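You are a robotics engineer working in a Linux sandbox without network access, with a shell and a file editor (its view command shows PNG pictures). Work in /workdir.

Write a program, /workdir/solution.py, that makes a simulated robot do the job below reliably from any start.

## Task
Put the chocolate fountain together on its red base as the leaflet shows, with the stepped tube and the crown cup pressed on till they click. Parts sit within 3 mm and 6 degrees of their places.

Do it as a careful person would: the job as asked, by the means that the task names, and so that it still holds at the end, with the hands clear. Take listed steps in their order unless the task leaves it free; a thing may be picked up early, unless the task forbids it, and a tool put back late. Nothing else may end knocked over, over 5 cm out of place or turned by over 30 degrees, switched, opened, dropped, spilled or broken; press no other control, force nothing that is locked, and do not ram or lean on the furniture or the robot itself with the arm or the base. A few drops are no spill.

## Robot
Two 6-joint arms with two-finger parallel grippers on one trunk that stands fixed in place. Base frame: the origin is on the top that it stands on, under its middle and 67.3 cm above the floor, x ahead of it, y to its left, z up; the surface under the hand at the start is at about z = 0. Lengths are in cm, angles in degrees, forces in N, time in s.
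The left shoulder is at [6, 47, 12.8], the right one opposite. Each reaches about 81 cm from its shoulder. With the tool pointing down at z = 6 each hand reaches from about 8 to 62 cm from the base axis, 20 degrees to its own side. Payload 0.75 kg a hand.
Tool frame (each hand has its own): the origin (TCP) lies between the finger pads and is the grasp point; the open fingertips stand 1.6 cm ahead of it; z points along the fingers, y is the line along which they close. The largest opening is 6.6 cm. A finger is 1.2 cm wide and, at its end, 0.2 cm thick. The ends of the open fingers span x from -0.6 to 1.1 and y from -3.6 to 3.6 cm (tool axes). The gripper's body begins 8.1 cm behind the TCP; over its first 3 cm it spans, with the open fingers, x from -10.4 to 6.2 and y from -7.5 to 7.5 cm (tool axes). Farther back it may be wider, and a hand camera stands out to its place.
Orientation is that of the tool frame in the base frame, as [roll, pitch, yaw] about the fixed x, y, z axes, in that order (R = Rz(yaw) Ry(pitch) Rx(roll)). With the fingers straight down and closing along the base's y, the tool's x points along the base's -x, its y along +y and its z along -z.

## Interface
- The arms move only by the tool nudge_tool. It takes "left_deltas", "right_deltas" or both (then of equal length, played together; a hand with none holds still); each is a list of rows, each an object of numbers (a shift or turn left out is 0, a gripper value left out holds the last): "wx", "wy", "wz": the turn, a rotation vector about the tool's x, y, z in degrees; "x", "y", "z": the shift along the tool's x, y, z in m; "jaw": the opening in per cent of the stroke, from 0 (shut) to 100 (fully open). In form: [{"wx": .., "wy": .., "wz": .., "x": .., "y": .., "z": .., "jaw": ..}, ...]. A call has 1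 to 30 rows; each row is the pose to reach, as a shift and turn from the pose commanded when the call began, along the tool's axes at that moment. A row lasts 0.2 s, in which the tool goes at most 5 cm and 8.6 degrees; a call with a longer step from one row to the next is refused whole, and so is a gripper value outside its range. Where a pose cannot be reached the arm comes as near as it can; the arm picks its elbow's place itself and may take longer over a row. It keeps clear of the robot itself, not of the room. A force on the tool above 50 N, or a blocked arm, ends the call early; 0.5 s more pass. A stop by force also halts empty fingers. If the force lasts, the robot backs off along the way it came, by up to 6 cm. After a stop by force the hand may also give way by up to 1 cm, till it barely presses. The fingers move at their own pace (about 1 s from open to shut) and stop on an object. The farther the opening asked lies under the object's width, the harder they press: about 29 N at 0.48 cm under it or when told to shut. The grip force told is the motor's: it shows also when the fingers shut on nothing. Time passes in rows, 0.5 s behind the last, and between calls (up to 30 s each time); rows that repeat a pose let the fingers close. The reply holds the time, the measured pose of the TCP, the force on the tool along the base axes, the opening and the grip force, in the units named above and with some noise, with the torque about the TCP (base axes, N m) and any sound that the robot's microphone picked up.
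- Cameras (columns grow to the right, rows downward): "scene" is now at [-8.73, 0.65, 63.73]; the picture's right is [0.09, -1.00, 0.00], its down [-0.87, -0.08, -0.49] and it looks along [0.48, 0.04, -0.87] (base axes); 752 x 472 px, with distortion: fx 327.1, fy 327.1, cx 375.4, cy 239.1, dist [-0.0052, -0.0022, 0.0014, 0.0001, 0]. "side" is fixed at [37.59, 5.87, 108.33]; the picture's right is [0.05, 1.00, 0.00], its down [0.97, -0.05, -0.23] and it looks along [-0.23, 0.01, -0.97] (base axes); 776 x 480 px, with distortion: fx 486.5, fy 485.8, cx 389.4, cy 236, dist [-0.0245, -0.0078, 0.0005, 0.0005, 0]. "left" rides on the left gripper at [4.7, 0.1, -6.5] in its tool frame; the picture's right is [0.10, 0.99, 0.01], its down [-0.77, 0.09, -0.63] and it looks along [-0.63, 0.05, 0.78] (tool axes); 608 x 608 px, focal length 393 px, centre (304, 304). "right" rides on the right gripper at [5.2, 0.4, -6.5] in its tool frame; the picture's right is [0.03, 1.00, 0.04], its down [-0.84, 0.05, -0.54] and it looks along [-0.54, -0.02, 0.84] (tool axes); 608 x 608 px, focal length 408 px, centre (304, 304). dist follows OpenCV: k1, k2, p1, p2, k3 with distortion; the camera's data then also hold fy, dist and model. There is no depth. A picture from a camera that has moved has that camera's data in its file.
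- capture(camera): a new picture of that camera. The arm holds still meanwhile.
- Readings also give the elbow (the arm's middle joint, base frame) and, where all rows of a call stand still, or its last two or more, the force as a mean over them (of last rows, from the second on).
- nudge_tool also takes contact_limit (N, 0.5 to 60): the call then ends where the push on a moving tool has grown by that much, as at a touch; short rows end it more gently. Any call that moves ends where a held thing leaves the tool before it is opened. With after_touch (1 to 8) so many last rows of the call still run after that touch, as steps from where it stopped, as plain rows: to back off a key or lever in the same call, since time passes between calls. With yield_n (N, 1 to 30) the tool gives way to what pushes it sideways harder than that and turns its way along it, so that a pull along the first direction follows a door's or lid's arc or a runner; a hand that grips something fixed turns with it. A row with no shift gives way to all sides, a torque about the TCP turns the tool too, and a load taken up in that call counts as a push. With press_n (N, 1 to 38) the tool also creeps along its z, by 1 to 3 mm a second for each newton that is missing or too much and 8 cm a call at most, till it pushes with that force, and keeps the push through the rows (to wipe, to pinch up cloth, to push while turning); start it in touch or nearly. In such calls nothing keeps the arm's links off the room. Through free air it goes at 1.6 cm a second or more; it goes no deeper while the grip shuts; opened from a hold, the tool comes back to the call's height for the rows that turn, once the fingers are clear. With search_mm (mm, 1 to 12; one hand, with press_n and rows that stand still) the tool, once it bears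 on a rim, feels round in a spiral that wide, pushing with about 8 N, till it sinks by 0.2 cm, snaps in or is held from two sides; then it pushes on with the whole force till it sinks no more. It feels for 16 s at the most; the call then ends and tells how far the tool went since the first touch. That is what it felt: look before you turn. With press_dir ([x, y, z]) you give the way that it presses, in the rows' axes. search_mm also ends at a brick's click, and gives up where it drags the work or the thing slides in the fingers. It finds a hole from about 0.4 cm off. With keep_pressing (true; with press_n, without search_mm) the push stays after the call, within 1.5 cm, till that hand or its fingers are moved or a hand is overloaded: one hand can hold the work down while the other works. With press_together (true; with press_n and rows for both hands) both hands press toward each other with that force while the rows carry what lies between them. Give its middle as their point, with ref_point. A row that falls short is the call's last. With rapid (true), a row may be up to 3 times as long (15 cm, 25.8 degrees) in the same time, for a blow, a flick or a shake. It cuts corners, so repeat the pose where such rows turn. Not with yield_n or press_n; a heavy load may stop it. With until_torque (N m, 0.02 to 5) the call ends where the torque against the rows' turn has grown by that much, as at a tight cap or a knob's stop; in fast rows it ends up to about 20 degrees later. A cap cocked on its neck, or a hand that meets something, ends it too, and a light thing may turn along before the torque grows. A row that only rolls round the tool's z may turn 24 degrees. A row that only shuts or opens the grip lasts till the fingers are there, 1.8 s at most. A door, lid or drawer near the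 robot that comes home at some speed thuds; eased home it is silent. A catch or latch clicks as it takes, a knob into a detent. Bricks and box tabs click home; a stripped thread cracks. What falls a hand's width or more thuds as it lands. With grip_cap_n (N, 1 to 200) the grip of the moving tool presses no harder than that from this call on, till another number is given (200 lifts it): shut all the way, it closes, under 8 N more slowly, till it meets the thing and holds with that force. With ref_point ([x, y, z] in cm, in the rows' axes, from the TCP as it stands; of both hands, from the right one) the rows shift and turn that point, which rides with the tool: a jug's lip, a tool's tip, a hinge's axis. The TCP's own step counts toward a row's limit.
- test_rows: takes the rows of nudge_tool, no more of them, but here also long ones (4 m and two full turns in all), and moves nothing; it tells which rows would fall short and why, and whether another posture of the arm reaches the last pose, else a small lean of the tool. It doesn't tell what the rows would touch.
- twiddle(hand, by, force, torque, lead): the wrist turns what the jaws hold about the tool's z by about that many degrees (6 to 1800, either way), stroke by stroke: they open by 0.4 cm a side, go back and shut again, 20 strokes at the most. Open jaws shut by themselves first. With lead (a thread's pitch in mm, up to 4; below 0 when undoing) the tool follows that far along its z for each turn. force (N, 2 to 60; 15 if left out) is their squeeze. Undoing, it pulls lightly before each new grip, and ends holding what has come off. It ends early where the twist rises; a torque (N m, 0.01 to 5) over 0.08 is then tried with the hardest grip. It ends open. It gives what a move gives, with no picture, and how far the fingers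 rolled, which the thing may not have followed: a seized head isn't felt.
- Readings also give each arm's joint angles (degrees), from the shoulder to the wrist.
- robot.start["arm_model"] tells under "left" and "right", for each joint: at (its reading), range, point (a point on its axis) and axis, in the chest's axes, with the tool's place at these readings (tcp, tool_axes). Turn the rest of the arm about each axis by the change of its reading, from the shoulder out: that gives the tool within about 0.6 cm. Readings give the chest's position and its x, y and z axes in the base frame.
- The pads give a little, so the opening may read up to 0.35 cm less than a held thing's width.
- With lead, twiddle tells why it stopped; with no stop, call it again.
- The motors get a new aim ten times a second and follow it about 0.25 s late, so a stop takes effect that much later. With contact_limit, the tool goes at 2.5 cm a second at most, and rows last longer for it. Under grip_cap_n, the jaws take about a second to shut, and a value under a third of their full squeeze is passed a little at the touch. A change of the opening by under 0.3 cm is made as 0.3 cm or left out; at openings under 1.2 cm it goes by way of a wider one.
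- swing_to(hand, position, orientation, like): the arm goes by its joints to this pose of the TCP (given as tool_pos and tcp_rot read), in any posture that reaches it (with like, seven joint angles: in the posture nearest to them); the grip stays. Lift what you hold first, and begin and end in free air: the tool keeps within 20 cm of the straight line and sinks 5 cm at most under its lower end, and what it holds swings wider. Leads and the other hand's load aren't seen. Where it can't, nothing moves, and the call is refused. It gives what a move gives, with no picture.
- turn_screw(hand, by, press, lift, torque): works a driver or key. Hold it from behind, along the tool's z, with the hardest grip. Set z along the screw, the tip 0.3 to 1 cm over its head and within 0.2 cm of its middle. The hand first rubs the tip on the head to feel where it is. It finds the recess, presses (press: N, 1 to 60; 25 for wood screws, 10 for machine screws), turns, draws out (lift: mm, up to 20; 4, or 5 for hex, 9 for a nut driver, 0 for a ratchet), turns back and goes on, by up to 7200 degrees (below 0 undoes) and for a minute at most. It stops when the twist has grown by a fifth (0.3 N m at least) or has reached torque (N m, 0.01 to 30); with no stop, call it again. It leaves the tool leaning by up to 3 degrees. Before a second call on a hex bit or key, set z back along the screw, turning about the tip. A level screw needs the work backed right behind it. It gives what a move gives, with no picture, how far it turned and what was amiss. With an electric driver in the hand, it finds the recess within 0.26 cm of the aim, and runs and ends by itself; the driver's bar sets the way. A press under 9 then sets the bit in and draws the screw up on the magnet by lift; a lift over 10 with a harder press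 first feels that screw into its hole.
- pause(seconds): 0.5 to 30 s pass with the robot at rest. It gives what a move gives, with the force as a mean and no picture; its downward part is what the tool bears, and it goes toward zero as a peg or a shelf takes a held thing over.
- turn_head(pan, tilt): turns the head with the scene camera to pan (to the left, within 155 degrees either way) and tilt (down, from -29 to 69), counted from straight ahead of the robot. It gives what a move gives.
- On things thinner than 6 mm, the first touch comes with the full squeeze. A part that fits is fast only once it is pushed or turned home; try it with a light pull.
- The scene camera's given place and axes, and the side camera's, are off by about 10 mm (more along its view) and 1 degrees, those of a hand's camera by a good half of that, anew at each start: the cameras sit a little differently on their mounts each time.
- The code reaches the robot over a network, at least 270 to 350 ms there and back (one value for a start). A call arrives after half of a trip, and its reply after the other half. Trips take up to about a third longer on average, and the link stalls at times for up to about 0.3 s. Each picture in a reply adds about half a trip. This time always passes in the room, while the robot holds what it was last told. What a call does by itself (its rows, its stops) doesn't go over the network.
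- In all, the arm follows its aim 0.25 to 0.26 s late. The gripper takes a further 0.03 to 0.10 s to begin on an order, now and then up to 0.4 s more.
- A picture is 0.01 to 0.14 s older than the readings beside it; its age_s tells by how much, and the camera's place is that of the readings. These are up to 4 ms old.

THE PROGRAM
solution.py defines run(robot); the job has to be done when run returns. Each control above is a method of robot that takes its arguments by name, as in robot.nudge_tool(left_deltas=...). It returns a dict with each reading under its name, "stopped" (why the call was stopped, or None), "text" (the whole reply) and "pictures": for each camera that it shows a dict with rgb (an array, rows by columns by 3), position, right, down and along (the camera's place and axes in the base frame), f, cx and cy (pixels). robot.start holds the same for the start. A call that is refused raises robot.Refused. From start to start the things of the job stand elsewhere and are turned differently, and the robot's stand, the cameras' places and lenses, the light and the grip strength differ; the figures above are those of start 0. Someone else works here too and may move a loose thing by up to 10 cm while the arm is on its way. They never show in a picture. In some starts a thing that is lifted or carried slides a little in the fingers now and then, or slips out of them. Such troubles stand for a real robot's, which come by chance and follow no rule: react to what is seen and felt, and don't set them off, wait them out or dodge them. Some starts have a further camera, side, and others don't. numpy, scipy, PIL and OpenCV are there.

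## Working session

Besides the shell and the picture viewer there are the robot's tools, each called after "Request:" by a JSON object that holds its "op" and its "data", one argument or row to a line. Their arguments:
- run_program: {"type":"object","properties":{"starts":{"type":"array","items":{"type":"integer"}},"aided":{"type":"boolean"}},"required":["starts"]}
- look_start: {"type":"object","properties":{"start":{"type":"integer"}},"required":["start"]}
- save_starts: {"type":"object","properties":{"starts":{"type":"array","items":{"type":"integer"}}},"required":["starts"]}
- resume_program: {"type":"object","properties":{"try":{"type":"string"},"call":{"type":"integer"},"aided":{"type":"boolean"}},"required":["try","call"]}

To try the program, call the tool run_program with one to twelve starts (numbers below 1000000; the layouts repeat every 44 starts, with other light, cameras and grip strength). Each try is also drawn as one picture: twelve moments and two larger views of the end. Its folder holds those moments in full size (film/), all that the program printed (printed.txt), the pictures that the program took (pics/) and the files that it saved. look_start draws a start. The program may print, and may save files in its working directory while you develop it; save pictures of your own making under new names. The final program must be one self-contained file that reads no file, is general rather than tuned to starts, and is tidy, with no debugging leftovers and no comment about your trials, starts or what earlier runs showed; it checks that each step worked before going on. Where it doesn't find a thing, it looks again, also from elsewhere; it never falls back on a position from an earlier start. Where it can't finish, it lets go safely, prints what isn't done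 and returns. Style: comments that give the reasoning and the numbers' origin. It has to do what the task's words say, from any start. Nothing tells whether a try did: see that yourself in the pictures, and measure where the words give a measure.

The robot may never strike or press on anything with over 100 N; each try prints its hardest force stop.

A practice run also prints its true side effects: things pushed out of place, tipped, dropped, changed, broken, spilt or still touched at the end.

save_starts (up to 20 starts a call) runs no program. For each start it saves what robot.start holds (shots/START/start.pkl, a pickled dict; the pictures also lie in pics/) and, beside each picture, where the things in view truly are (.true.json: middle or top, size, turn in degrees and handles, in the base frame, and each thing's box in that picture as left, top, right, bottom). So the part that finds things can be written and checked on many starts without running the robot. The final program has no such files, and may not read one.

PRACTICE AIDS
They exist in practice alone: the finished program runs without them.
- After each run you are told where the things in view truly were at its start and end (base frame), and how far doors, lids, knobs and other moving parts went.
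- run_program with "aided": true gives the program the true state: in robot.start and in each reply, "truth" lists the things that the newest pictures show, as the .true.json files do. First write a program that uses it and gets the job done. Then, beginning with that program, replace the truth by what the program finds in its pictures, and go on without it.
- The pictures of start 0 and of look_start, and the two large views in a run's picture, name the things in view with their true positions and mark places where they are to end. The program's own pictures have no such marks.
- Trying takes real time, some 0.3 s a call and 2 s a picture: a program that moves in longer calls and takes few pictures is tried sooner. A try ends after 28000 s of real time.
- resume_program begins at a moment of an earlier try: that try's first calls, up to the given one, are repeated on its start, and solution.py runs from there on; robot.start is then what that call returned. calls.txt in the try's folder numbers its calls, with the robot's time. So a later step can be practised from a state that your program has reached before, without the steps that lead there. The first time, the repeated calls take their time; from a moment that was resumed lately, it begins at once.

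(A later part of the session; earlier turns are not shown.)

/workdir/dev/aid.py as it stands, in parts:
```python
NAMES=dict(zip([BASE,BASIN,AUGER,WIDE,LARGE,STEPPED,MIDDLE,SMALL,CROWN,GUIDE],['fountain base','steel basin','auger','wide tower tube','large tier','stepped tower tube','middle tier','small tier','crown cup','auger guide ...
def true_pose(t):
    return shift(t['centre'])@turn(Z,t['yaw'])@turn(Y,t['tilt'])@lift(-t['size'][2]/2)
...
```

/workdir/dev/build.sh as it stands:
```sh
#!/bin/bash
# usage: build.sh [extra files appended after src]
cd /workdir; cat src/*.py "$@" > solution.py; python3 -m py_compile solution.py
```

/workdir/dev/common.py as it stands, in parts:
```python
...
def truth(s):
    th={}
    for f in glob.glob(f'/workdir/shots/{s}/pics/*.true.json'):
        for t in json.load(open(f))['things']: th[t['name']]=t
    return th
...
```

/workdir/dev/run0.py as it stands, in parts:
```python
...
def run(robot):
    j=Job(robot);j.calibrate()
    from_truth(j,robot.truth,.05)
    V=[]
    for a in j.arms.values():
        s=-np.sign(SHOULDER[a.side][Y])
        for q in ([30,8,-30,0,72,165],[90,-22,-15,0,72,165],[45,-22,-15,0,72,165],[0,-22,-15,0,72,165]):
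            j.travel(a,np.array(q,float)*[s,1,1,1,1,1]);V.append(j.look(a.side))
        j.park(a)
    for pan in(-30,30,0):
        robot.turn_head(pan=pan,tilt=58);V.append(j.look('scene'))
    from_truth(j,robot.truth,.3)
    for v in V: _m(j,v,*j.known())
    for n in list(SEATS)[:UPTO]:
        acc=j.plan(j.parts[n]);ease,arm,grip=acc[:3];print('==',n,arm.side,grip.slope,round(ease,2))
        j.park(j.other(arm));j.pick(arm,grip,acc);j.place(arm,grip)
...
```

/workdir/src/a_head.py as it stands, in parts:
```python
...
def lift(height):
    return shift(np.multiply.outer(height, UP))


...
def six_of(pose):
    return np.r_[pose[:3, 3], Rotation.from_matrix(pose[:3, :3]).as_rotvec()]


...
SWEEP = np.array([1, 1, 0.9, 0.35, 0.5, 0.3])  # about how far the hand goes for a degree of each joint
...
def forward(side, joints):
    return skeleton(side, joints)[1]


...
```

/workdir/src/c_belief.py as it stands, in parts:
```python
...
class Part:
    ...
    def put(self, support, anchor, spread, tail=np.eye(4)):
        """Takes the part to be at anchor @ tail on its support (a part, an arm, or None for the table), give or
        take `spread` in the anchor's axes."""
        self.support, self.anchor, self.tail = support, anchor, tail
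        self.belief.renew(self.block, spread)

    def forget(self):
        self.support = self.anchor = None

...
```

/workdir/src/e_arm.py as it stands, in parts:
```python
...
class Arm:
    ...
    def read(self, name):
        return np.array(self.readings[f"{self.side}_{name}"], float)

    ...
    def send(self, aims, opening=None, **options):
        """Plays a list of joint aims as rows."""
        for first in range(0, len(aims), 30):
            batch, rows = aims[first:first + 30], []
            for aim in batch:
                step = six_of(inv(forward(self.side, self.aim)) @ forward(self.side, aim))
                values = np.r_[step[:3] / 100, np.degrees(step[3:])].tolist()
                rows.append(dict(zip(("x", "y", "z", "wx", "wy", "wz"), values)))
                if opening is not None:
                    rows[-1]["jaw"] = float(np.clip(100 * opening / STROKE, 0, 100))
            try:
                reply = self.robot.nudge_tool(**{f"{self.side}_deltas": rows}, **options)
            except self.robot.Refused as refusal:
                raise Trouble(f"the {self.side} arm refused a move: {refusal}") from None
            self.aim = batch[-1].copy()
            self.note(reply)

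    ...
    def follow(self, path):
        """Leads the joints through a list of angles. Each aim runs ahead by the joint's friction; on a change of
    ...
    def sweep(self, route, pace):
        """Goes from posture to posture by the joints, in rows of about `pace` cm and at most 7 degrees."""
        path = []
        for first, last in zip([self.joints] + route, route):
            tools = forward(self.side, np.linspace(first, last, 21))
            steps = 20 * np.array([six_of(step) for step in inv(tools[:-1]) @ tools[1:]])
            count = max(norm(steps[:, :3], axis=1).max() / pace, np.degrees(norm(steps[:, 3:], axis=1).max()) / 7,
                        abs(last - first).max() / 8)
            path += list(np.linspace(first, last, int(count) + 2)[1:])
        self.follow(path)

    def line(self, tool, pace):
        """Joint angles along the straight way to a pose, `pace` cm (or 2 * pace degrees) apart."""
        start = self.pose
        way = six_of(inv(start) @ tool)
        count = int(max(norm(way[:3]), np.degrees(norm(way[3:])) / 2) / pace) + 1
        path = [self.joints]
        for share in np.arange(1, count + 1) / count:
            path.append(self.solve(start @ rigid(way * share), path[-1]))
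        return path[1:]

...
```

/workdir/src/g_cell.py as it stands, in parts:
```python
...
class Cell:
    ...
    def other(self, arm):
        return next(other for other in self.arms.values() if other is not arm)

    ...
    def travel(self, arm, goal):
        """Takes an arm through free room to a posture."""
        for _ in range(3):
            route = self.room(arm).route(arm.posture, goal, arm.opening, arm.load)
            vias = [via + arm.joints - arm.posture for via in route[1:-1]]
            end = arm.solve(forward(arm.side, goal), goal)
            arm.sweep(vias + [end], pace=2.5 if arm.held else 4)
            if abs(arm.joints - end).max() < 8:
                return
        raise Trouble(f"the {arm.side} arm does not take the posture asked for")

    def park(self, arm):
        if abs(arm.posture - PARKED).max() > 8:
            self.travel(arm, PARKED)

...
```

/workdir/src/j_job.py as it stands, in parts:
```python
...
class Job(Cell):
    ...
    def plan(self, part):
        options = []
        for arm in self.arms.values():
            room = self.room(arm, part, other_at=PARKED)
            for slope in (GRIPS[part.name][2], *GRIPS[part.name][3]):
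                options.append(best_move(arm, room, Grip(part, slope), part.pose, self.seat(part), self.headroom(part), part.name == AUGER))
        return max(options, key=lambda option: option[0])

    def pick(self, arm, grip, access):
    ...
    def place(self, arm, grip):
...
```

Request:
{"op": "run_program", "data": {
  "starts": [31],
  "aided": true
}}

```text
start 31: the program ran to its end; ended at 181 s after 116 calls; force stops 0; side effects: none; picture: runs/015_start31/film.png
truly, at the start (base frame, cm): fountain base middle [25.7, -7.8, 4.1], turned -61.0 degrees; steel basin middle [23.7, 14.7, 1.5], turned 95.0 degrees; auger middle [38.5, -28.2, 9.8], turned -140.0 degrees; wide tower tube middle [44.2, -6.8, 3.7], turned 58.0 degrees; large tier middle [43.2, 6.4, 1.1], turned -99.0 degrees; middle tier middle [56.9, -13.1, 0.9], turned 149.0 degrees; small tier middle [50.9, 28.6, 0.8], turned -100.0 degrees; auger guide middle [43.1, 27.3, 1.3], turned -13.0 degrees; stepped tower tube middle [26.5, -45.5, 1.0], turned -3.0 degrees; crown cup middle [34.9, -36.8, 0.6], turned 0.0 degrees; drying peg middle [39.3, -26.4, 0.7], turned -85.0 degrees; cream can middle [22.4, -27.5, 5.0], turned -147.0 degrees; leaflet middle [65.7, 17.7, 12.0], turned -101.0 degrees
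truly, at the end (base frame, cm): fountain base middle [25.7, -7.8, 4.1], turned -61.0 degrees; steel basin middle [25.8, -7.8, 8.1], turned 79.0 degrees; auger middle [25.7, -7.8, 16.6], turned -57.0 degrees; wide tower tube middle [44.2, -6.8, 3.7], turned 58.0 degrees; large tier middle [43.2, 6.4, 1.1], turned -99.0 degrees; middle tier middle [56.9, -13.1, 0.9], turned 149.0 degrees; small tier middle [50.9, 28.6, 0.8], turned -100.0 degrees; auger guide middle [43.1, 27.3, 1.3], turned -13.0 degrees; stepped tower tube middle [26.5, -45.5, 1.0], turned -3.0 degrees; crown cup middle [34.9, -36.8, 0.6], turned 0.0 degrees; cream can middle [22.4, -27.5, 5.0], turned -147.0 degrees; drying peg middle [39.3, -26.4, 0.7], turned -85.0 degrees
! CRASH <run_path>.Trouble: the left arm refused a move: row 1 steps farther than a row can; nothing moved
real 163 cpu 8
```

```bash
cd /workdir && python3 - <<'E'
p='src/e_arm.py';s=open(p).read()
a=s.index("        \"\"\"Goes from posture to posture");b=s.index("    def line(")
s=s[:a]+'''        """Goes from posture to posture by the joints, in rows of about `pace` cm, setting off and ending gently."""
        path = []
        for first, last in zip([self.joints] + route, route):
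            count = int(norm((last - first) * SWEEP) / pace) + 1
            path += [first + (last - first) * share for share in np.r_[(np.arange(count) + 0.5) / count, 1]]
        self.follow(path)

'''+s[b:]
s=s.replace('''        """Plays a list of joint aims as rows."""
        for first in range(0, len(aims), 30):
            batch, rows = aims[first:first + 30], []
''','''        """Plays a list of joint aims as rows; steps too long for a row (5 cm, 8.6 degrees) are halved."""
        waiting, aims = list(aims), [self.aim]
        while waiting:
            step = six_of(inv(forward(self.side, aims[-1])) @ forward(self.side, waiting[0]))
            if norm(step[:3]) > 4.8 or np.degrees(norm(step[3:])) > 8.3:
                waiting.insert(0, (aims[-1] + waiting[0]) / 2)
            else:
                aims.append(waiting.pop(0))
        for first in range(1, len(aims), 30):
            batch, rows = aims[first:first + 30], []
''')
open(p,'w').write(s)
E
sed -i 's/pace=2.5 if arm.held else 4/pace=2.2 if arm.held else 3.5/' src/g_cell.py
dev/build.sh dev/aid.py dev/run0.py dev/harness.py
```

```text
(no output)
```

Request:
{"op": "run_program", "data": {
  "starts": [31],
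  "aided": true
}}

```text
start 31: the program ran to its end; ended at 270 s after 158 calls; force stops 0; side effects: none; picture: runs/016_start31/film.png
truly, at the start (base frame, cm): fountain base middle [25.7, -7.8, 4.1], turned -61.0 degrees; steel basin middle [23.7, 14.7, 1.5], turned 95.0 degrees; auger middle [38.5, -28.2, 9.8], turned -140.0 degrees; wide tower tube middle [44.2, -6.8, 3.7], turned 58.0 degrees; large tier middle [43.2, 6.4, 1.1], turned -99.0 degrees; middle tier middle [56.9, -13.1, 0.9], turned 149.0 degrees; small tier middle [50.9, 28.6, 0.8], turned -100.0 degrees; auger guide middle [43.1, 27.3, 1.3], turned -13.0 degrees; stepped tower tube middle [26.5, -45.5, 1.0], turned -3.0 degrees; crown cup middle [34.9, -36.8, 0.6], turned 0.0 degrees; drying peg middle [39.3, -26.4, 0.7], turned -85.0 degrees; cream can middle [22.4, -27.5, 5.0], turned -147.0 degrees; leaflet middle [65.7, 17.7, 12.0], turned -101.0 degrees
truly, at the end (base frame, cm): fountain base middle [25.7, -7.8, 4.1], turned -61.0 degrees; steel basin middle [25.8, -7.8, 8.1], turned 79.0 degrees; auger middle [25.7, -7.8, 16.6], turned -55.0 degrees; wide tower tube middle [36.9, -13.5, 3.7], turned 58.0 degrees; large tier middle [43.2, 6.4, 1.1], turned -99.0 degrees; middle tier middle [56.9, -13.1, 0.9], turned 149.0 degrees; small tier middle [50.9, 28.6, 0.8], turned -100.0 degrees; auger guide middle [43.1, 27.3, 1.3], turned -13.0 degrees; stepped tower tube middle [26.5, -45.5, 1.0], turned -3.0 degrees; crown cup middle [34.9, -36.8, 0.6], turned 0.0 degrees; drying peg middle [39.3, -26.4, 0.7], turned -85.0 degrees; cream can middle [22.4, -27.5, 5.0], turned -147.0 degrees; leaflet middle [65.7, 17.7, 12.0], turned -101.0 degrees
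! CRASH <run_path>.Trouble: the wide tube is not where it was
real 218 cpu 9
```

```bash
cd /workdir && sed -n '/== auger/,$p' runs/016_start31/log.txt | grep -v '^  File\|^    [a-z~]\|# .* auger' | cut -c1-130 | head -32; python3 - <<'E'
p='dev/run0.py';s=open(p).read()
a=s.index("        acc=j.plan")
s=s[:a]+'''      for k in range(3):
        acc=j.plan(j.parts[n]);ease,arm,grip=acc[:3];print('==',n,arm.side,grip.slope,round(ease,2))
        try:
            j.park(j.other(arm));j.pick(arm,grip,acc);j.place(arm,grip);break
        except Trouble as t:
            print('!',len(robot.calls),t)
            if arm.held and arm.opening>.3: return
            arm.held=None;j.parts[n].forget();j.park(arm);robot.capture(camera='scene')
            j.parts[n].put(None,lift(-j.table)@true_pose(robot.truth[NAMES[n]]),[.2,.2,.2,.02,.02,.02])
UPTO=9
'''
open(p,'w').write(s)
E
dev/build.sh dev/aid.py dev/run0.py dev/harness.py
```

```text
== auger right 45 0.78
gripped 0.61 0.71 32.6
postures [ 80.  -4.   1. -39.  69.  62.] [ 79.  -4.   1. -39.  69.  62.] [ 79.  -3.  11. -42.  60.  70.]
 gate [-0.11 -0.23  2.22] lean 0.4 F [0.  4.2 0.4]
 gate [ 0.14 -0.05  2.04] lean 0.4 F [-0.3 -1.7 -1.7]
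 settled [-0.05  0.1   2.31] lean 0.3 F [-0.1 -2.3 -1.6]
  down 0.4 [-0.08  0.07  1.99] lean 0.4 F [-0.2  0.9  0.6]
  down 0.4 [ 0.08 -0.04  1.61] lean 0.3 F [-0.6  1.   0.6]
  down 0.4 [ 0.   -0.03  1.19] lean 0.2 F [ 0.3 -0.3  0.6]
  down 0.4 [0.03 0.05 0.63] lean 0.1 F [0.7 3.3 0. ]
  down 0.4 [-0.    0.02  0.35] lean 0.2 F [-0.9 -0.9  0.5]
  down 0.4 [-0.04  0.12  0.08] lean 0.3 F [-1.1  0.7  4.9]
  down 0.4 [-0.06  0.24  0.07] lean 0.5 F [-1.5  1.1  8.5]
  down 0.05 [-0.06  0.24  0.07] lean 0.5 F [0.1 0.2 7.1]
  down 0.05 [ 0.14 -0.03  0.06] lean 0.3 F [ 0.5 -0.8  1. ]
  down 0.05 [-0.04  0.04  0.1 ] lean 0.1 F [ 0.4 -1.6  3.3]
  down 0.05 [-0.04  0.05  0.1 ] lean 0.2 F [ 1.  -0.9  3.1]
  down 0.05 [-0.02  0.02  0.09] lean 0.2 F [ 0.4 -1.4  2.9]
 seated [0.06 0.04 0.08] lean 0.1 F [ 0.4 -1.4  2.9]
 released [0.03 0.05 0.1 ] lean 0.5 F [ 0.8  0.1 -2.3]
== wide tube right 32 0.76
   # 158 r wide  0.05 err[ 7.23  6.94 -0.1 ] tilt0/0.1
Traceback (most recent call last):
<run_path>.Trouble: the wide tube is not where it was

! CRASH <run_path>.Trouble: the wide tube is not where it was
```

Request:
{"op": "run_program", "data": {
  "starts": [31],
  "aided": true
}}

```text
start 31: the program ran to its end; ended at 871 s after 579 calls; force stops 0; side effects: none; picture: runs/017_start31/film.png
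truly, at the start (base frame, cm): fountain base middle [25.7, -7.8, 4.1], turned -61.0 degrees; steel basin middle [23.7, 14.7, 1.5], turned 95.0 degrees; auger middle [38.5, -28.2, 9.8], turned -140.0 degrees; wide tower tube middle [44.2, -6.8, 3.7], turned 58.0 degrees; large tier middle [43.2, 6.4, 1.1], turned -99.0 degrees; middle tier middle [56.9, -13.1, 0.9], turned 149.0 degrees; small tier middle [50.9, 28.6, 0.8], turned -100.0 degrees; auger guide middle [43.1, 27.3, 1.3], turned -13.0 degrees; stepped tower tube middle [26.5, -45.5, 1.0], turned -3.0 degrees; crown cup middle [34.9, -36.8, 0.6], turned 0.0 degrees; drying peg middle [39.3, -26.4, 0.7], turned -85.0 degrees; cream can middle [22.4, -27.5, 5.0], turned -147.0 degrees; leaflet middle [65.7, 17.7, 12.0], turned -101.0 degrees
truly, at the end (base frame, cm): fountain base middle [25.7, -7.8, 4.1], turned -61.0 degrees; steel basin middle [25.8, -7.7, 8.1], turned 78.0 degrees; auger middle [25.7, -7.9, 16.6], turned -60.0 degrees; wide tower tube middle [25.8, -7.7, 10.6], turned 65.0 degrees; large tier middle [25.8, -7.7, 12.7], turned -55.0 degrees; middle tier middle [25.8, -7.7, 17.1], turned 179.0 degrees; small tier middle [25.8, -7.7, 21.0], turned -112.0 degrees; auger guide middle [25.8, -7.8, 25.7], turned -119.0 degrees; stepped tower tube middle [25.8, -7.7, 19.1], turned -71.0 degrees; crown cup middle [25.8, -7.7, 24.5], turned -12.0 degrees; cream can middle [22.4, -27.5, 5.0], turned -147.0 degrees; drying peg middle [39.3, -26.4, 0.7], turned -85.0 degrees
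! 203 the large tier is not where it was
real 916 cpu 27
```

```bash
cd /workdir && sed -n '/== wide/,$p' runs/017_start31/log.txt | grep -v '^   #\|postures' | sed 's/down //; s/lean //; s/  */ /g; s/F \[[^ ]* *[^ ]* *\([^ ]* *\)\?\]/F/' | cut -c1-420 | tr '\n' ';' | sed 's/==/\n==/g'
```

```text
== wide tube right 32 0.76;gripped 3.56 3.57 32.2; gate [-0.01 -0.01 17.33] 0.0 F; gate [-0.01 -0.01 17.33] 0.0 F; settled [-0.01 -0.01 17.33] 0.0 F; 0.4 [-0.04 -0.01 16.91] 0.1 F; 0.4 [ 0.03 -0.08 16.44] 0.1 F; 0.4 [-0.04 -0.03 16.06] 0.1 F; 0.4 [ 0.03 -0.01 15.84] 0.6 F; 0.4 [-0.02 0.01 15.45] 0.2 F; gate [ 0.03 -0.3 2.06] 0.1 F [ 0.4 -0.4 0.1]; gate [-0. 0.05 1.81] 0.3 F [ 2.5 0.7 -2.5]; settled [-0. 0.05 1.81] 0.3 F [ 2.5 0.7 -2.5]; 0.4 [ 0.09 -0.07 1.61] 0.5 F; 0.4 [ 0.04 -0.03 1.24] 0.4 F [ 0. -0.1 0.1]; 0.4 [0.04 0.06 0.77] 0.2 F; 0.4 [0. 0.08 0.45] 0.1 F; 0.4 [-0.03 0.09 0.08] 0.3 F; 0.4 [0.14 0.1 0.07] 0.6 F [ 0.4 -1.2 5.6]; 0.05 [0.13 0.11 0.06] 0.3 F; 0.05 [0.02 0.06 0.07] 0.4 F; 0.05 [ 0.03 -0. 0.07] 0.1 F; 0.05 [0.03 0. 0.07] 0.1 F; 0.05 [ 0.03 -0. 0.07] 0.1 F; seated [ 0. -0.01 0.08] 0.2 F; released [ 0.03 -0.08 0.08] 0.3 F;
== large tier left 32 0.76;! 203 the large tier is not where it was;
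== large tier right 35 0.76;gripped 4.28 4.45 33.3; gate [-0.01 -0.1 13.37] 0.6 F [ 4.6 3.8 -0.1]; gate [-0.04 0.02 13.13] 0.0 F [ 0.6 -0.9 1.1]; settled [-0.04 0.02 13.13] 0.0 F [ 0.6 -0.9 1.1]; 0.4 [ 0.01 -0.05 12.67] 0.1 F; 0.4 [-0.02 0. 12.32] 0.4 F [ 3. 2.5 -0.2]; 0.4 [-0.04 -0.03 11.88] 0.1 F; 0.4 [ 0.06 0.02 11.6 ] 0.2 F; gate [0.03 0.04 2.86] 0.2 F; gate [-0.01 -0.01 2.76] 0.2 F; settled [-0.01 -0.01 2.76] 0.2 F; 0.4 [ 0.08 -0.06 2.46] 0.3 F; 0.4 [ 0.03 -0.08 2. ] 0.2 F; 0.4 [-0.04 0.09 1.6 ] 0.4 F; 0.4 [ 0.02 -0.07 1.24] 0.2 F; 0.4 [-0.04 -0.04 0.86] 0.0 F; 0.4 [-0.04 -0.07 0.48] 0.2 F; 0.4 [-0.02 -0.01 0.09] 0.1 F; 0.4 [0.12 0.03 0. ] 0.4 F [ 0. -1.7 5.5]; seated [0.11 0.03 0.01] 0.2 F [ 0. -1.7 5.5]; released [ 0.13 -0.04 0.05] 0.3 F;
== stepped tube right 25 0.67;gripped 3.24 3.33 33.2; gate [ 0. -0.08 12.18] 0.1 F; gate [ 0.01 -0.05 12.02] 0.3 F; settled [ 0. 0.02 12.14] 0.0 F; 0.4 [ 0.1 -0.08 11.67] 0.4 F; 0.4 [-0.07 0.09 11.37] 0.2 F; 0.4 [ 0.07 -0.02 11.11] 0.3 F; 0.4 [-0.02 -0.04 10.54] 0.1 F; gate [ 0.01 -0.08 1.72] 0.1 F [ 1.3 0.7 -0.6]; gate [-0.11 0.06 1.61] 0.6 F [ 3.4 1.4 -1.3]; settled [ 0.15 -0.08 1.49] 0.2 F [ 0.6 0.2 -0.7]; 0.4 [-0.03 0.07 1.24] 0.2 F [ 0.4 0.4 -0.2]; 0.4 [-0.04 0.02 0.8 ] 0.3 F; 0.4 [ 0.03 -0.06 0.44] 0.2 F; 0.4 [0.03 0.01 0.1 ] 0.2 F; 0.4 [0.09 0.02 0.09] 0.7 F [ 0.3 -0.9 5.6]; 0.05 [0.1 0.01 0.1 ] 0.5 F; 0.05 [0.07 0.03 0.09] 0.3 F; 0.05 [-0.08 0. 0.09] 0.8 F; 0.05 [0.04 0. 0.11] 0.5 F; 0.05 [ 0.04 -0.04 0.1 ] 0.3 F; seated [ 0.02 -0.02 0.11] 0.3 F; pressed 10 [ 0.08 -0. 0.1 ] 0.5 F [ 1.6 0.3 10.3] orce: [2.17, 0.25, 9.68];right_torque: [-0.12, 0.04, 0.08];right_opening: 3.24;right_grasp_force: 33.2;right_joint angles: [36.5, 7.8, 0.0, 109.3, 74.7, 72.9, -115.0];right_elbow: [13.99, -41.1, 41.7];right joints allow a turn about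 the tool's z of: [290.0, -60.0];chest position: [-0.01, -0.0, 12.79];chest axes: [[1.0, 0.0, 0.0001], [0.0, 1.0, 0.0], [-0.0001, 0.0, 1.0]];head pan, tilt: [0.1, 58.0] {'left_mean force': [-3.25, 3.39, 0.0], 'right_mean force': [2.17, 0.25, 9.68], "right joints allow a turn about the tool's z of": [290.0, -60.0]}; pressed 20 [0.29 0.14 0.05] 1.8 F [ 0. -3.5 20.6] {'left_mean force': [-3.28, 3.32, -0.15], 'right_mean force': [0.28, -3.56, 18.14], "right joints allow a turn about the tool's z of": [290.0, -50.0]}; pressed 30 [ 0.71 0.44 -0.87] 3.1 F {'left_mean force': [-3.33, 3.41, 0.01], 'right_mean force': [-2.31, -5.86, 26.83], "right joints allow a turn about the tool's z of": [290.0, -50.0], 'heard': 'snap'}; released [0.14 0.05 0.01] 0.2 F;
== middle tier right 36 0.76;gripped 3.96 4.1 33.2; gate [ 0.34 -0.82 7.71] 0.8 F; gate [ 0. -0. 7.27] 0.1 F; settled [ 0. -0. 7.27] 0.1 F; 0.4 [-0. 0.01 6.96] 0.2 F; 0.4 [ 0.08 -0.01 6.61] 0.2 F; 0.4 [ 0.11 -0.09 6.33] 0.1 F; 0.4 [0.08 0.04 5.75] 0.2 F; gate [ 0.04 -0.22 4.37] 0.2 F; gate [-0.03 0. 4.2 ] 0.1 F; settled [-0.03 0. 4.2 ] 0.1 F; 0.4 [ 0.01 -0.12 3.83] 0.4 F [ 0.2 -0.7 0.8]; 0.4 [ 0.08 -0. 3.35] 0.1 F; 0.4 [ 0.1 -0. 3.02] 0.1 F; 0.4 [ 0.09 -0.08 2.65] 0.3 F; 0.4 [ 0.03 -0.01 2.3 ] 0.3 F; 0.4 [ 0.01 -0.01 2.03] 0.2 F [ 2.2 2.4 -0.4]; 0.4 [ 0.02 -0.16 1.57] 0.2 F; 0.4 [-0.04 -0.12 1.15] 0.3 F [ 0.1 -0.2 0.3]; 0.4 [-0.02 0.03 0.71] 0.1 F [ 0.4 -0.1 1.2]; 0.4 [ 0.01 -0.07 0.24] 0.1 F [ 0.2 -0.5 1.1]; 0.4 [ 0.04 -0.11 0.03] 0.3 F [ 0.3 -0.5 1. ]; seated [-0.01 -0.08 0.06] 0.2 F [ 0.3 -0.5 1. ]; released [0.01 0.06 0.03] 0.9 F;
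== small tier left 40 0.68;gripped 3.56 3.75 33.2; gate [-0.01 0.06 3.53] 0.1 F [ 3.3 -5.3 1.8]; gate [ 0.04 -0.06 3.85] 0.4 F; settled [0.02 0.05 3.59] 0.2 F; 0.4 [-0.07 -0.07 3.11] 0.3 F [ 1.3 -0.9 0. ]; 0.4 [ 0.05 -0.09 2.84] 0.2 F [ 2.8 -5.1 0.9]; 0.4 [-0.05 -0.05 2.38] 0.2 F [ 2.4 -4.3 0.6]; 0.4 [ 0.05 -0.04 2.02] 0.2 F; 0.4 [ 0.01 -0.03 1.82] 0.2 F; 0.4 [-0. -0.02 1.45] 0.1 F [ 0.8 -0.4 0.7]; 0.4 [-0.01 -0.02 1.06] 0.2 F; 0.4 [-0.07 -0. 0.63] 0.1 F [ 0.1 -0.5 0.8]; 0.4 [0. 0.02 0.12] 0.3 F; 0.4 [-0.1 0.01 0.05] 0.3 F; 0.06 [-0.04 0. 0.05] 0.2 F; seated [-0.07 -0.01 0.02] 0.3 F; released [-0.02 -0. 0.03] 0.6 F [ 2. -4.1 -0.1];
== crown cup right 60 0.72;gripped 4.64 4.76 33.1; gate [ 0.33 -0.31 1.82] 0.1 F; gate [ 0.02 -0.05 1.55] 0.1 F; settled [ 0.03 -0.02 1.49] 0.2 F; 0.4 [ 0.03 -0.08 1.11] 0.2 F; 0.4 [ 0.01 -0.1 0.83] 0.2 F; 0.4 [ 0. -0.02 0.42] 0.2 F; 0.4 [ 0.14 -0.03 0.1 ] 0.4 F; 0.4 [ 0.04 -0.09 0.11] 0.6 F; 0.05 [ 0. -0.01 0.1 ] 0.1 F; 0.05 [ 0.03 -0.03 0.09] 0.1 F; 0.05 [-0. -0.02 0.11] 0.3 F; 0.05 [-0.01 -0.01 0.1 ] 0.1 F; 0.05 [0. 0. 0.1] 0.1 F; seated [ 0.01 -0. 0.11] 0.1 F; pressed 10 [ 0.1 -0.06 0.09] 0.5 F : [-0.02, -1.48, 11.21];right_torque: [-0.08, -0.01, -0.03];right_opening: 4.64;right_grasp_force: 32.7;right_joint angles: [50.5, 2.4, 0.0, 84.8, 28.7, 77.0, -61.0];right_elbow: [10.6, -41.41, 42.5];right joints allow a turn about the tool's z of: [230.0, -110.0];chest position: [-0.01, -0.0, 12.79];chest axes: [[1.0, 0.0, 0.0001], [0.0, 1.0, 0.0], [-0.0001, 0.0, 1.0]];head pan, tilt: [0.1, 58.0] {'left_mean force': [-3.31, 3.49, -0.36], 'right_mean force': [-0.02, -1.48, 11.21], "right joints allow a turn about the tool's z of": [230.0, -110.0]}; pressed 20 [ 0.35 -0.23 0.04] 2.3 F [ 0.5 -1.6 20.4] {'left_mean force': [-3.31, 3.58, -0.6], 'right_mean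 force': [0.87, -1.15, 20.23], "right joints allow a turn about the tool's z of": [230.0, -110.0]}; pressed 30 [ 0.71 -0.44 -0.36] 4.0 F [ 1. -0.4 31.8] {'left_mean force': [-3.55, 3.48, -0.43], 'right_mean force': [1.32, -0.82, 30.02], "right joints allow a turn about the tool's z of": [240.0, -110.0], 'heard': 'snap'}; released [ 0.04 -0.01 -0.03] 0.2 F;
== auger guide left 50 0.69;gripped 1.87 1.94 33.3; gate [-0.02 -0.07 2.11] 0.2 F [ 1.5 -6.8 2.8]; gate [-0.01 0.03 2.11] 0.5 F [ 0.4 -2.2 -0.7]; settled [-0.01 0.03 2.11] 0.5 F [ 0.4 -2.2 -0.7]; 0.4 [-0.17 -0.03 1.75] 0.4 F [ 1.4 -6.6 3.8]; 0.4 [ 0.06 -0.02 1.51] 0.3 F [ 0.3 -6. 2.5]; 0.4 [0.15 0.12 0.97] 0.2 F [ 2.3 -5.4 1.3]; 0.4 [0.03 0.06 0.76] 0.3 F [ 1.1 -5.2 1.7]; 0.4 [-0.16 -0.12 0.1 ] 0.2 F [ 0.5 -6.5 1.6]; 0.4 [-0.11 -0.1 -0.21] 0.3 F [ 1.5 -6.1 1.2]; seated [-0.11 -0.06 -0.23] 0.1 F [ 1.5 -6.1 1.2]; released [ 0.11 -0.04 -0.96] 1.3 F [ 0.2 -3.6 0.5];
```

```bash
cd /workdir && wc -l src/*.py dev/*.py && cat src/a_head.py src/b_shapes.py
```

```text
   141 src/a_head.py
   143 src/b_shapes.py
   106 src/c_belief.py
   202 src/d_vision.py
   166 src/e_arm.py
   131 src/f_room.py
    88 src/g_cell.py
    71 src/i_plan.py
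   147 src/j_job.py
    15 dev/aid.py
    11 dev/cal.py
     9 dev/common.py
    20 dev/crops.py
    22 dev/data.py
    10 dev/err.py
    27 dev/err2.py
    43 dev/ex1.py
    33 dev/ex2.py
    14 dev/ex3.py
    37 dev/exlib.py
    19 dev/feas.py
    59 dev/fingers.py
    29 dev/harness.py
    32 dev/kin.py
    25 dev/kin0.py
    22 dev/lag.py
     5 dev/load.py
    11 dev/mont.py
    96 dev/prof.py
    56 dev/replay.py
    38 dev/run0.py
    14 dev/run1.py
    41 dev/shapefit.py
    13 dev/stats.py
    13 dev/t1.py
    10 dev/t2.py
    10 dev/t3.py
     9 dev/t4.py
    68 dev/vis0.py
    22 dev/x1.py
  2028 total
"""Puts the chocolate fountain together on its red base.

The parts fit with about half a millimetre of play, while the arms and cameras are read a centimetre and
some degrees wrong. So one Kalman filter holds all that is unknown (the faults of arms and cameras, the size
of the set, the place of each part), and every picture corrects it by matching the parts' outlines to its edges.
Each part is picked up, measured in the fingers, threaded down over the tower and checked where it sits.

Lengths are in cm, joint angles in degrees, small corrections in radians; poses are 4 x 4 matrices.
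"""
from collections import namedtuple

import cv2
import numpy as np
from numpy.linalg import inv, norm
from scipy import ndimage
from scipy.spatial import cKDTree
from scipy.spatial.transform import Rotation

X, Y, Z = 0, 1, 2
UP = np.array([0.0, 0.0, 1.0])


class Trouble(Exception):
    """A step did not work out; the message tells what was seen or felt."""


# ---------------------------------------------------------------------------------------------- geometry

def shift(offset):
    offset = np.asarray(offset, float)
    pose = np.tile(np.eye(4), offset.shape[:-1] + (1, 1))
    pose[..., :3, 3] = offset
    return pose


def lift(height):
    return shift(np.multiply.outer(height, UP))


def turn(axis, degrees):
    angle = np.radians(degrees)
    i, j = (axis + 1) % 3, (axis + 2) % 3
    pose = np.tile(np.eye(4), np.shape(angle) + (1, 1))
    pose[..., i, i] = pose[..., j, j] = np.cos(angle)
    pose[..., j, i] = np.sin(angle)
    pose[..., i, j] = -np.sin(angle)
    return pose


def rigid(six):
    """The pose for a shift (first three numbers) and a rotation vector (last three)."""
    pose = np.eye(4)
    pose[:3, :3] = cv2.Rodrigues(np.array(six[3:], float))[0]
    pose[:3, 3] = six[:3]
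    return pose


def six_of(pose):
    return np.r_[pose[:3, 3], Rotation.from_matrix(pose[:3, :3]).as_rotvec()]


def apply(pose, points):
    """Points (n, 3) or one point, moved by a pose or by a stack of poses."""
    points = np.asarray(points, float)
    moved = np.atleast_2d(points) @ np.swapaxes(pose[..., :3, :3], -1, -2) + pose[..., None, :3, 3]
    return moved if points.ndim > 1 else moved[..., 0, :]


def lean(pose):
    """The angle between a pose's z and the vertical."""
    return np.degrees(np.arccos(np.clip(pose[..., 2, 2], -1, 1)))


def bearing(vector):
    return np.degrees(np.arctan2(vector[..., Y], vector[..., X]))


def ring(radius, height, count):
    angle = np.arange(count) * 2 * np.pi / count
    return np.c_[radius * np.cos(angle), radius * np.sin(angle), np.full(count, height)]


# -------------------------------------------------------------------------------------------- kinematics

# From robot.start["arm_model"], with the upper arm upright and the forearm level: the shoulder's place, the
# way to the elbow, and the lengths from elbow to wrist and from wrist to TCP.
SHOULDER = {"left": np.array([6.0, 47.0, 12.8]), "right": np.array([6.0, -47.0, 12.8])}
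UPPER_ARM = np.array([5.955, 0.0, 30.0])
FOREARM, HAND = 30.0, 19.97
JOINT_AXES = (Z, Y, Y, X, Y, X)
JOINT_LOW = np.array([-175.0, -104, -88, -175, -105, -175])
JOINT_HIGH = np.array([175.0, 70, 88, 175, 126, 175])
SWEEP = np.array([1, 1, 0.9, 0.35, 0.5, 0.3])  # about how far the hand goes for a degree of each joint
FLANGE = shift([HAND, 0, 0]) @ turn(Y, 90)
# The robot counts the elbow from 90 degrees, and the left arm's three rolling joints the other way round.
JOINT_ZERO = np.array([0.0, 0, 90, 0, 0, 0])
JOINT_SIGN = {"left": np.array([-1.0, 1, 1, -1, 1, -1]), "right": np.ones(6)}


def links(side, joints):
    """The pose of each link in the one before it."""
    none = np.zeros(3)
    offsets = (SHOULDER[side], none, UPPER_ARM, [FOREARM, 0, 0], none, none)
    return [shift(offset) @ turn(axis, joints[..., i]) for i, (offset, axis) in enumerate(zip(offsets, JOINT_AXES))]


def skeleton(side, joints):
    """The elbow's place and the tool's pose, as the robot would read them."""
    waist, upper, fore, roll, bend, wrist = links(side, joints)
    elbow = waist @ upper @ fore
    return elbow[..., :3, 3], elbow @ roll @ bend @ wrist @ FLANGE


def forward(side, joints):
    return skeleton(side, joints)[1]


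def inverse(side, tool, bend):
    """Joint angles for tool poses, with the wrist bent to the side `bend` (1 or -1); NaN beyond reach."""
    wrist = tool @ inv(FLANGE)
    span = wrist[..., :3, 3] - SHOULDER[side]
    reach, upper = norm(span, axis=-1), norm(UPPER_ARM)
    crook = np.arctan2(UPPER_ARM[X], UPPER_ARM[Z])
    with np.errstate(invalid="ignore"):
        at_shoulder = np.arccos((upper ** 2 + reach ** 2 - FOREARM ** 2) / (2 * upper * reach))
        at_elbow = np.arccos((upper ** 2 + FOREARM ** 2 - reach ** 2) / (2 * upper * FOREARM))
    waist = bearing(span)
    shoulder = np.degrees(np.arccos(span[..., Z] / reach) - at_shoulder - crook)
    elbow = np.degrees(np.pi / 2 - at_elbow + crook)
    rest = turn(Y, -shoulder - elbow) @ turn(Z, -waist) @ wrist
    roll = np.arctan2(bend * rest[..., 1, 0], -bend * rest[..., 2, 0])
    pitch = bend * np.arccos(np.clip(rest[..., 0, 0], -1, 1))
    twist = np.arctan2(bend * rest[..., 0, 1], bend * rest[..., 0, 2])
    return np.stack([waist, shoulder, elbow, *np.degrees([roll, pitch, twist])], -1)


def leeway(joints):
    """Degrees left to the nearest end stop; negative where the posture is impossible."""
    return np.nan_to_num(np.minimum(joints - JOINT_LOW, JOINT_HIGH - joints).min(-1), nan=-99)


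# ------------------------------------------------------------------------------------------------ shapes

class Lathe:
    """A solid of revolution. The profile runs up the outside and down the inside, in rows of radius, height
    and whether that corner shows as an edge."""

    def __init__(self, profile):
        profile = np.array(profile, float)
        self.start, self.sharp = profile[:, :2], profile[:, 2] > 0
        self.run = np.roll(self.start, -1, 0) - self.start
        self.radius, self.height = self.start.max(0)
        self.skin = np.vstack([ring(r, z, int(8 * r) + 3) for start, run in zip(self.start, self.run)
                               for r, z in np.linspace(start, start + run, int(norm(run)) + 1, endpoint=False)])

    def lines(self, eye, step):
        """Points and tangents, about `step` apart, on the corners and on the outline as seen from `eye`."""
        points, tangents = [], []
        for (r, z), (dr, dz), sharp in zip(self.start, self.run, self.sharp):
            if sharp:
                circle = ring(r, z, int(np.clip(2 * np.pi * r / step, 8, 80)))
                points.append(circle)
                tangents.append(circle[:, [Y, X, Z]] * [-1 / r, 1 / r, 0])
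            if dz > 0.05:
                # A cone's outline lies where its tangent plane passes through the eye.
                cosine = (r + (eye[Z] - z) * dr / dz) / max(norm(eye[:2]), 1e-6)
                if abs(cosine) < 0.95:
                    length = np.hypot(dr, dz)
                    count = int(np.clip(length / step, 1, 30))
                    for angle in np.arctan2(eye[Y], eye[X]) + np.arccos(cosine) * np.array([1, -1]):
                        out = np.array([np.cos(angle), np.sin(angle), 0])
                        along = dr * out + dz * UP
                        points.append(r * out + z * UP + np.outer((np.arange(count) + 0.5) / count, along))
                        tangents.append(np.tile(along / length, (count, 1)))
        return np.vstack(points), np.vstack(tangents)

    def hides(self, eye, points):
        """Which points have this solid between themselves and the eye."""
        ray = eye - points
        length = norm(ray, axis=1, keepdims=True)
        ray = ray / length
        (r, z), (dr, dz) = self.start.T, self.run.T
        r = r - 0.004 * np.sign(dz)  # a hair thinner, so that an outline does not hide itself
        dz = np.where(abs(dz) < 1e-4, 1e-4, dz)
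        r_here, r_rate = r + dr / dz * (points[:, 2:] - z), dr / dz * ray[:, 2:]
        a = (ray[:, :2] ** 2).sum(1, keepdims=True) - r_rate ** 2
        b = (ray[:, :2] * points[:, :2]).sum(1, keepdims=True) - r_here * r_rate
        c = (points[:, :2] ** 2).sum(1, keepdims=True) - r_here ** 2
        square = b * b - a * c
        hidden = np.zeros(len(points), bool)
        for sign in (1, -1):
            far = (sign * np.sqrt(np.maximum(square, 0)) - b) / (a + 1e-12)
            share = (points[:, 2:] + far * ray[:, 2:] - z) / dz
            hidden |= ((square > 0) & (far > 0.06) & (far < length) & (share >= 0) & (share <= 1)).any(1)
        return hidden


class Screw(Lathe):
    """A lathe with a right-handed flight round it."""

    def __init__(self, profile, radius, foot, pitch, turns, thickness):
        super().__init__(profile)
        self.radius, self.foot, self.pitch, self.turns, self.thickness = radius, foot, pitch, turns, thickness
        self.skin = np.vstack([self.skin, self.flight(8)])

    def flight(self, per_turn):
        way = np.linspace(0, self.turns, per_turn * self.turns)
        angle = 2 * np.pi * way
        return np.c_[self.radius * np.cos(angle), self.radius * np.sin(angle), self.foot + self.pitch * way]

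    def lines(self, eye, step):
        points, tangents = super().lines(eye, step)
        rim = self.flight(int(np.clip(5 / step, 10, 30)))
        along = np.gradient(rim, axis=0)
        # Of the rim's upper and lower corner, the one that stands out against the background is the edge.
        normal = np.cross(along, eye - rim)
        rim[:, Z] += self.thickness / 2 * np.tanh(4 * (normal * rim)[:, :2].sum(1) / (normal[:, Z] + 1e-9))
        return np.vstack([points, rim]), np.vstack([tangents, along / norm(along, axis=1, keepdims=True)])

    def hides(self, eye, points):
        ray = eye - points
        nearest = -(ray * points)[:, :2].sum(1) / (ray * ray)[:, :2].sum(1)
        share = nearest + np.linspace(-1, 1, 11)[:, None] * self.radius / norm(ray[:, :2], axis=1)
        path = points + np.maximum(share, 0.15 / norm(ray, axis=1))[..., None] * ray
        way = (path[..., Z] - self.foot) / self.pitch
        storey = np.floor(way - np.unwrap(bearing(path), period=360, axis=0) / 360)
        inside = (norm(path[..., :2], axis=-1) < self.radius) & (way > 0) & (way < self.turns)
        return super().hides(eye, points) | ((storey[1:] != storey[:-1]) & inside[1:] & inside[:-1]).any(0)


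def tier(radius, height, knee, bore):
    """The three tiers share one make: a two-sloped skirt under a collar 1.28 high and 0.39 thick."""
    return Lathe([(radius, 0, 1), (*knee, 0), (bore + 0.39, height - 1.28, 1), (bore + 0.39, height, 1),
                  (bore, height, 1), (bore, height - 1.54, 1), (knee[0] - 0.2, knee[1] - 0.2, 0), (radius - 0.3, 0, 0)])


BASE, BASIN, AUGER, WIDE, LARGE = "base", "basin", "auger", "wide tube", "large tier"
STEPPED, MIDDLE, SMALL, CROWN, GUIDE = "stepped tube", "middle tier", "small tier", "crown cup", "auger guide"

# The product's proportions, measured in close-up pictures. A set is made to one factor in width and one in
# height, both about 0.93, which the filter finds.
SHAPES = {
    BASE: Lathe([(7.6, 0, 0), (7.6, 0.9, 0), (8.2, 0.9, 1), (7.45, 6.2, 0), (7.37, 6.35, 1), (1.19, 6.77, 1),
                 (1.19, 8.09, 0), (0.95, 8.4, 1), (0.38, 8.4, 0), (0.38, 10.1, 0), (0, 10.1, 0), (0, 0, 0)]),
    BASIN: Lathe([(6.0, 0, 1), (8.6, 2.99, 1), (8.6, 4.6, 1), (8.27, 4.6, 1), (8.27, 3.17, 1), (5.88, 0.28, 1),
                  (1.52, 0.28, 1), (1.52, 1.6, 1), (1.23, 1.6, 1), (1.23, 0, 1)]),
    AUGER: Screw([(1.05, 0, 1), (1.05, 2.2, 1), (0.39, 2.5, 0), (0.39, 9, 0), (0.39, 15.8, 0), (0.39, 18.45, 0),
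                  (0.2, 18.8, 1), (0, 18.8, 0), (0, 0, 0)], radius=1.12, foot=2.4, pitch=1.9, turns=7, thickness=0.14),
    WIDE: Lathe([(2.7, 0, 1), (2.7, 0.25, 1), (1.95, 0.6, 1), (1.95, 6.4, 0), (2.4, 7.0, 1), (1.95, 7.0, 1),
                 (1.95, 9.2, 1), (1.72, 9.2, 1), (1.72, 8.0, 0), (1.58, 8.0, 0), (1.58, 0, 0)]),
    LARGE: tier(5.8, 3.8, (4.52, 1.87), 2.04),
    STEPPED: Lathe([(1.48, 0, 1), (1.63, 0.25, 0), (1.63, 1.0, 0), (2.02, 1.0, 1), (2.02, 3.2, 1), (1.82, 3.2, 0),
                    (1.82, 7.0, 1), (1.63, 7.0, 0), (1.63, 10.0, 0), (1.53, 10.2, 1), (1.3, 10.2, 1), (1.3, 0, 0)]),
    MIDDLE: tier(4.7, 3.5, (3.67, 1.62), 1.85),
    SMALL: tier(3.7, 3.2, (3.05, 1.47), 1.66),
    CROWN: Lathe([(2.0, 0, 1), (2.0, 0.93, 0), (2.6, 1.79, 0), (2.6, 2.8, 1), (2.27, 2.8, 1), (2.27, 2.0, 0),
                  (1.8, 1.2, 0), (1.3, 1.2, 1), (1.3, 1.0, 1), (1.65, 1.0, 0), (1.65, 0, 0)]),
    GUIDE: Lathe([(0.86, 0, 1), (0.86, 2.57, 0), (1.06, 2.77, 0), (1.06, 4.0, 0), (0.93, 4.2, 1), (0, 4.2, 0),
                  (0, 0, 0)]),
}

# The edges of the finger at +y that its camera sees, in tool axes, with y counted from half the opening: from
# its back to the tip, across the tip, and back along the inner face.
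FINGER_EDGE = np.array([[1.612, 1.91, -2.5], [0.791, 0.043, 1.663], [-0.208, 0, 1.57], [-2.158, 0.524, -4.0]])


def box(low, high):
    return np.array([[x, y, z] for x in (low[X], high[X]) for y in (low[Y], high[Y]) for z in (low[Z], high[Z])], float)


def on_both_fingers(points, opening):
    points = np.asarray(points) + [0, opening / 2, 0]
    return [points, points * [1, -1, 1]]


def hand_blocks(opening):
    """Convex pieces that cover a hand, in tool axes: the two fingers' blades and roots, then its body."""
    blade = np.vstack([FINGER_EDGE, [[-0.2, 0.2, 1.6], [-1.7, 1.9, -2.5], [1.7, 0.4, -2.5]]])
    root = np.vstack([box([-1.7, 0.4, -2.5], [1.6, 1.9, -2.5]), box([-2.6, 0.55, -5.5], [2.6, 2.7, -4.2])])
    body = [box([-2.3, -7.5, -9.5], [2.3, 7.5, -5.5]), box([-3, -3.5, -22], [3, 3.5, -9]),
            box([-10.4, -2.4, -13], [-2, 2.4, -8]), box([2, -0.9, -8], [6.2, 0.9, -6])]
    return on_both_fingers(blade, opening) + on_both_fingers(root, opening), body
```

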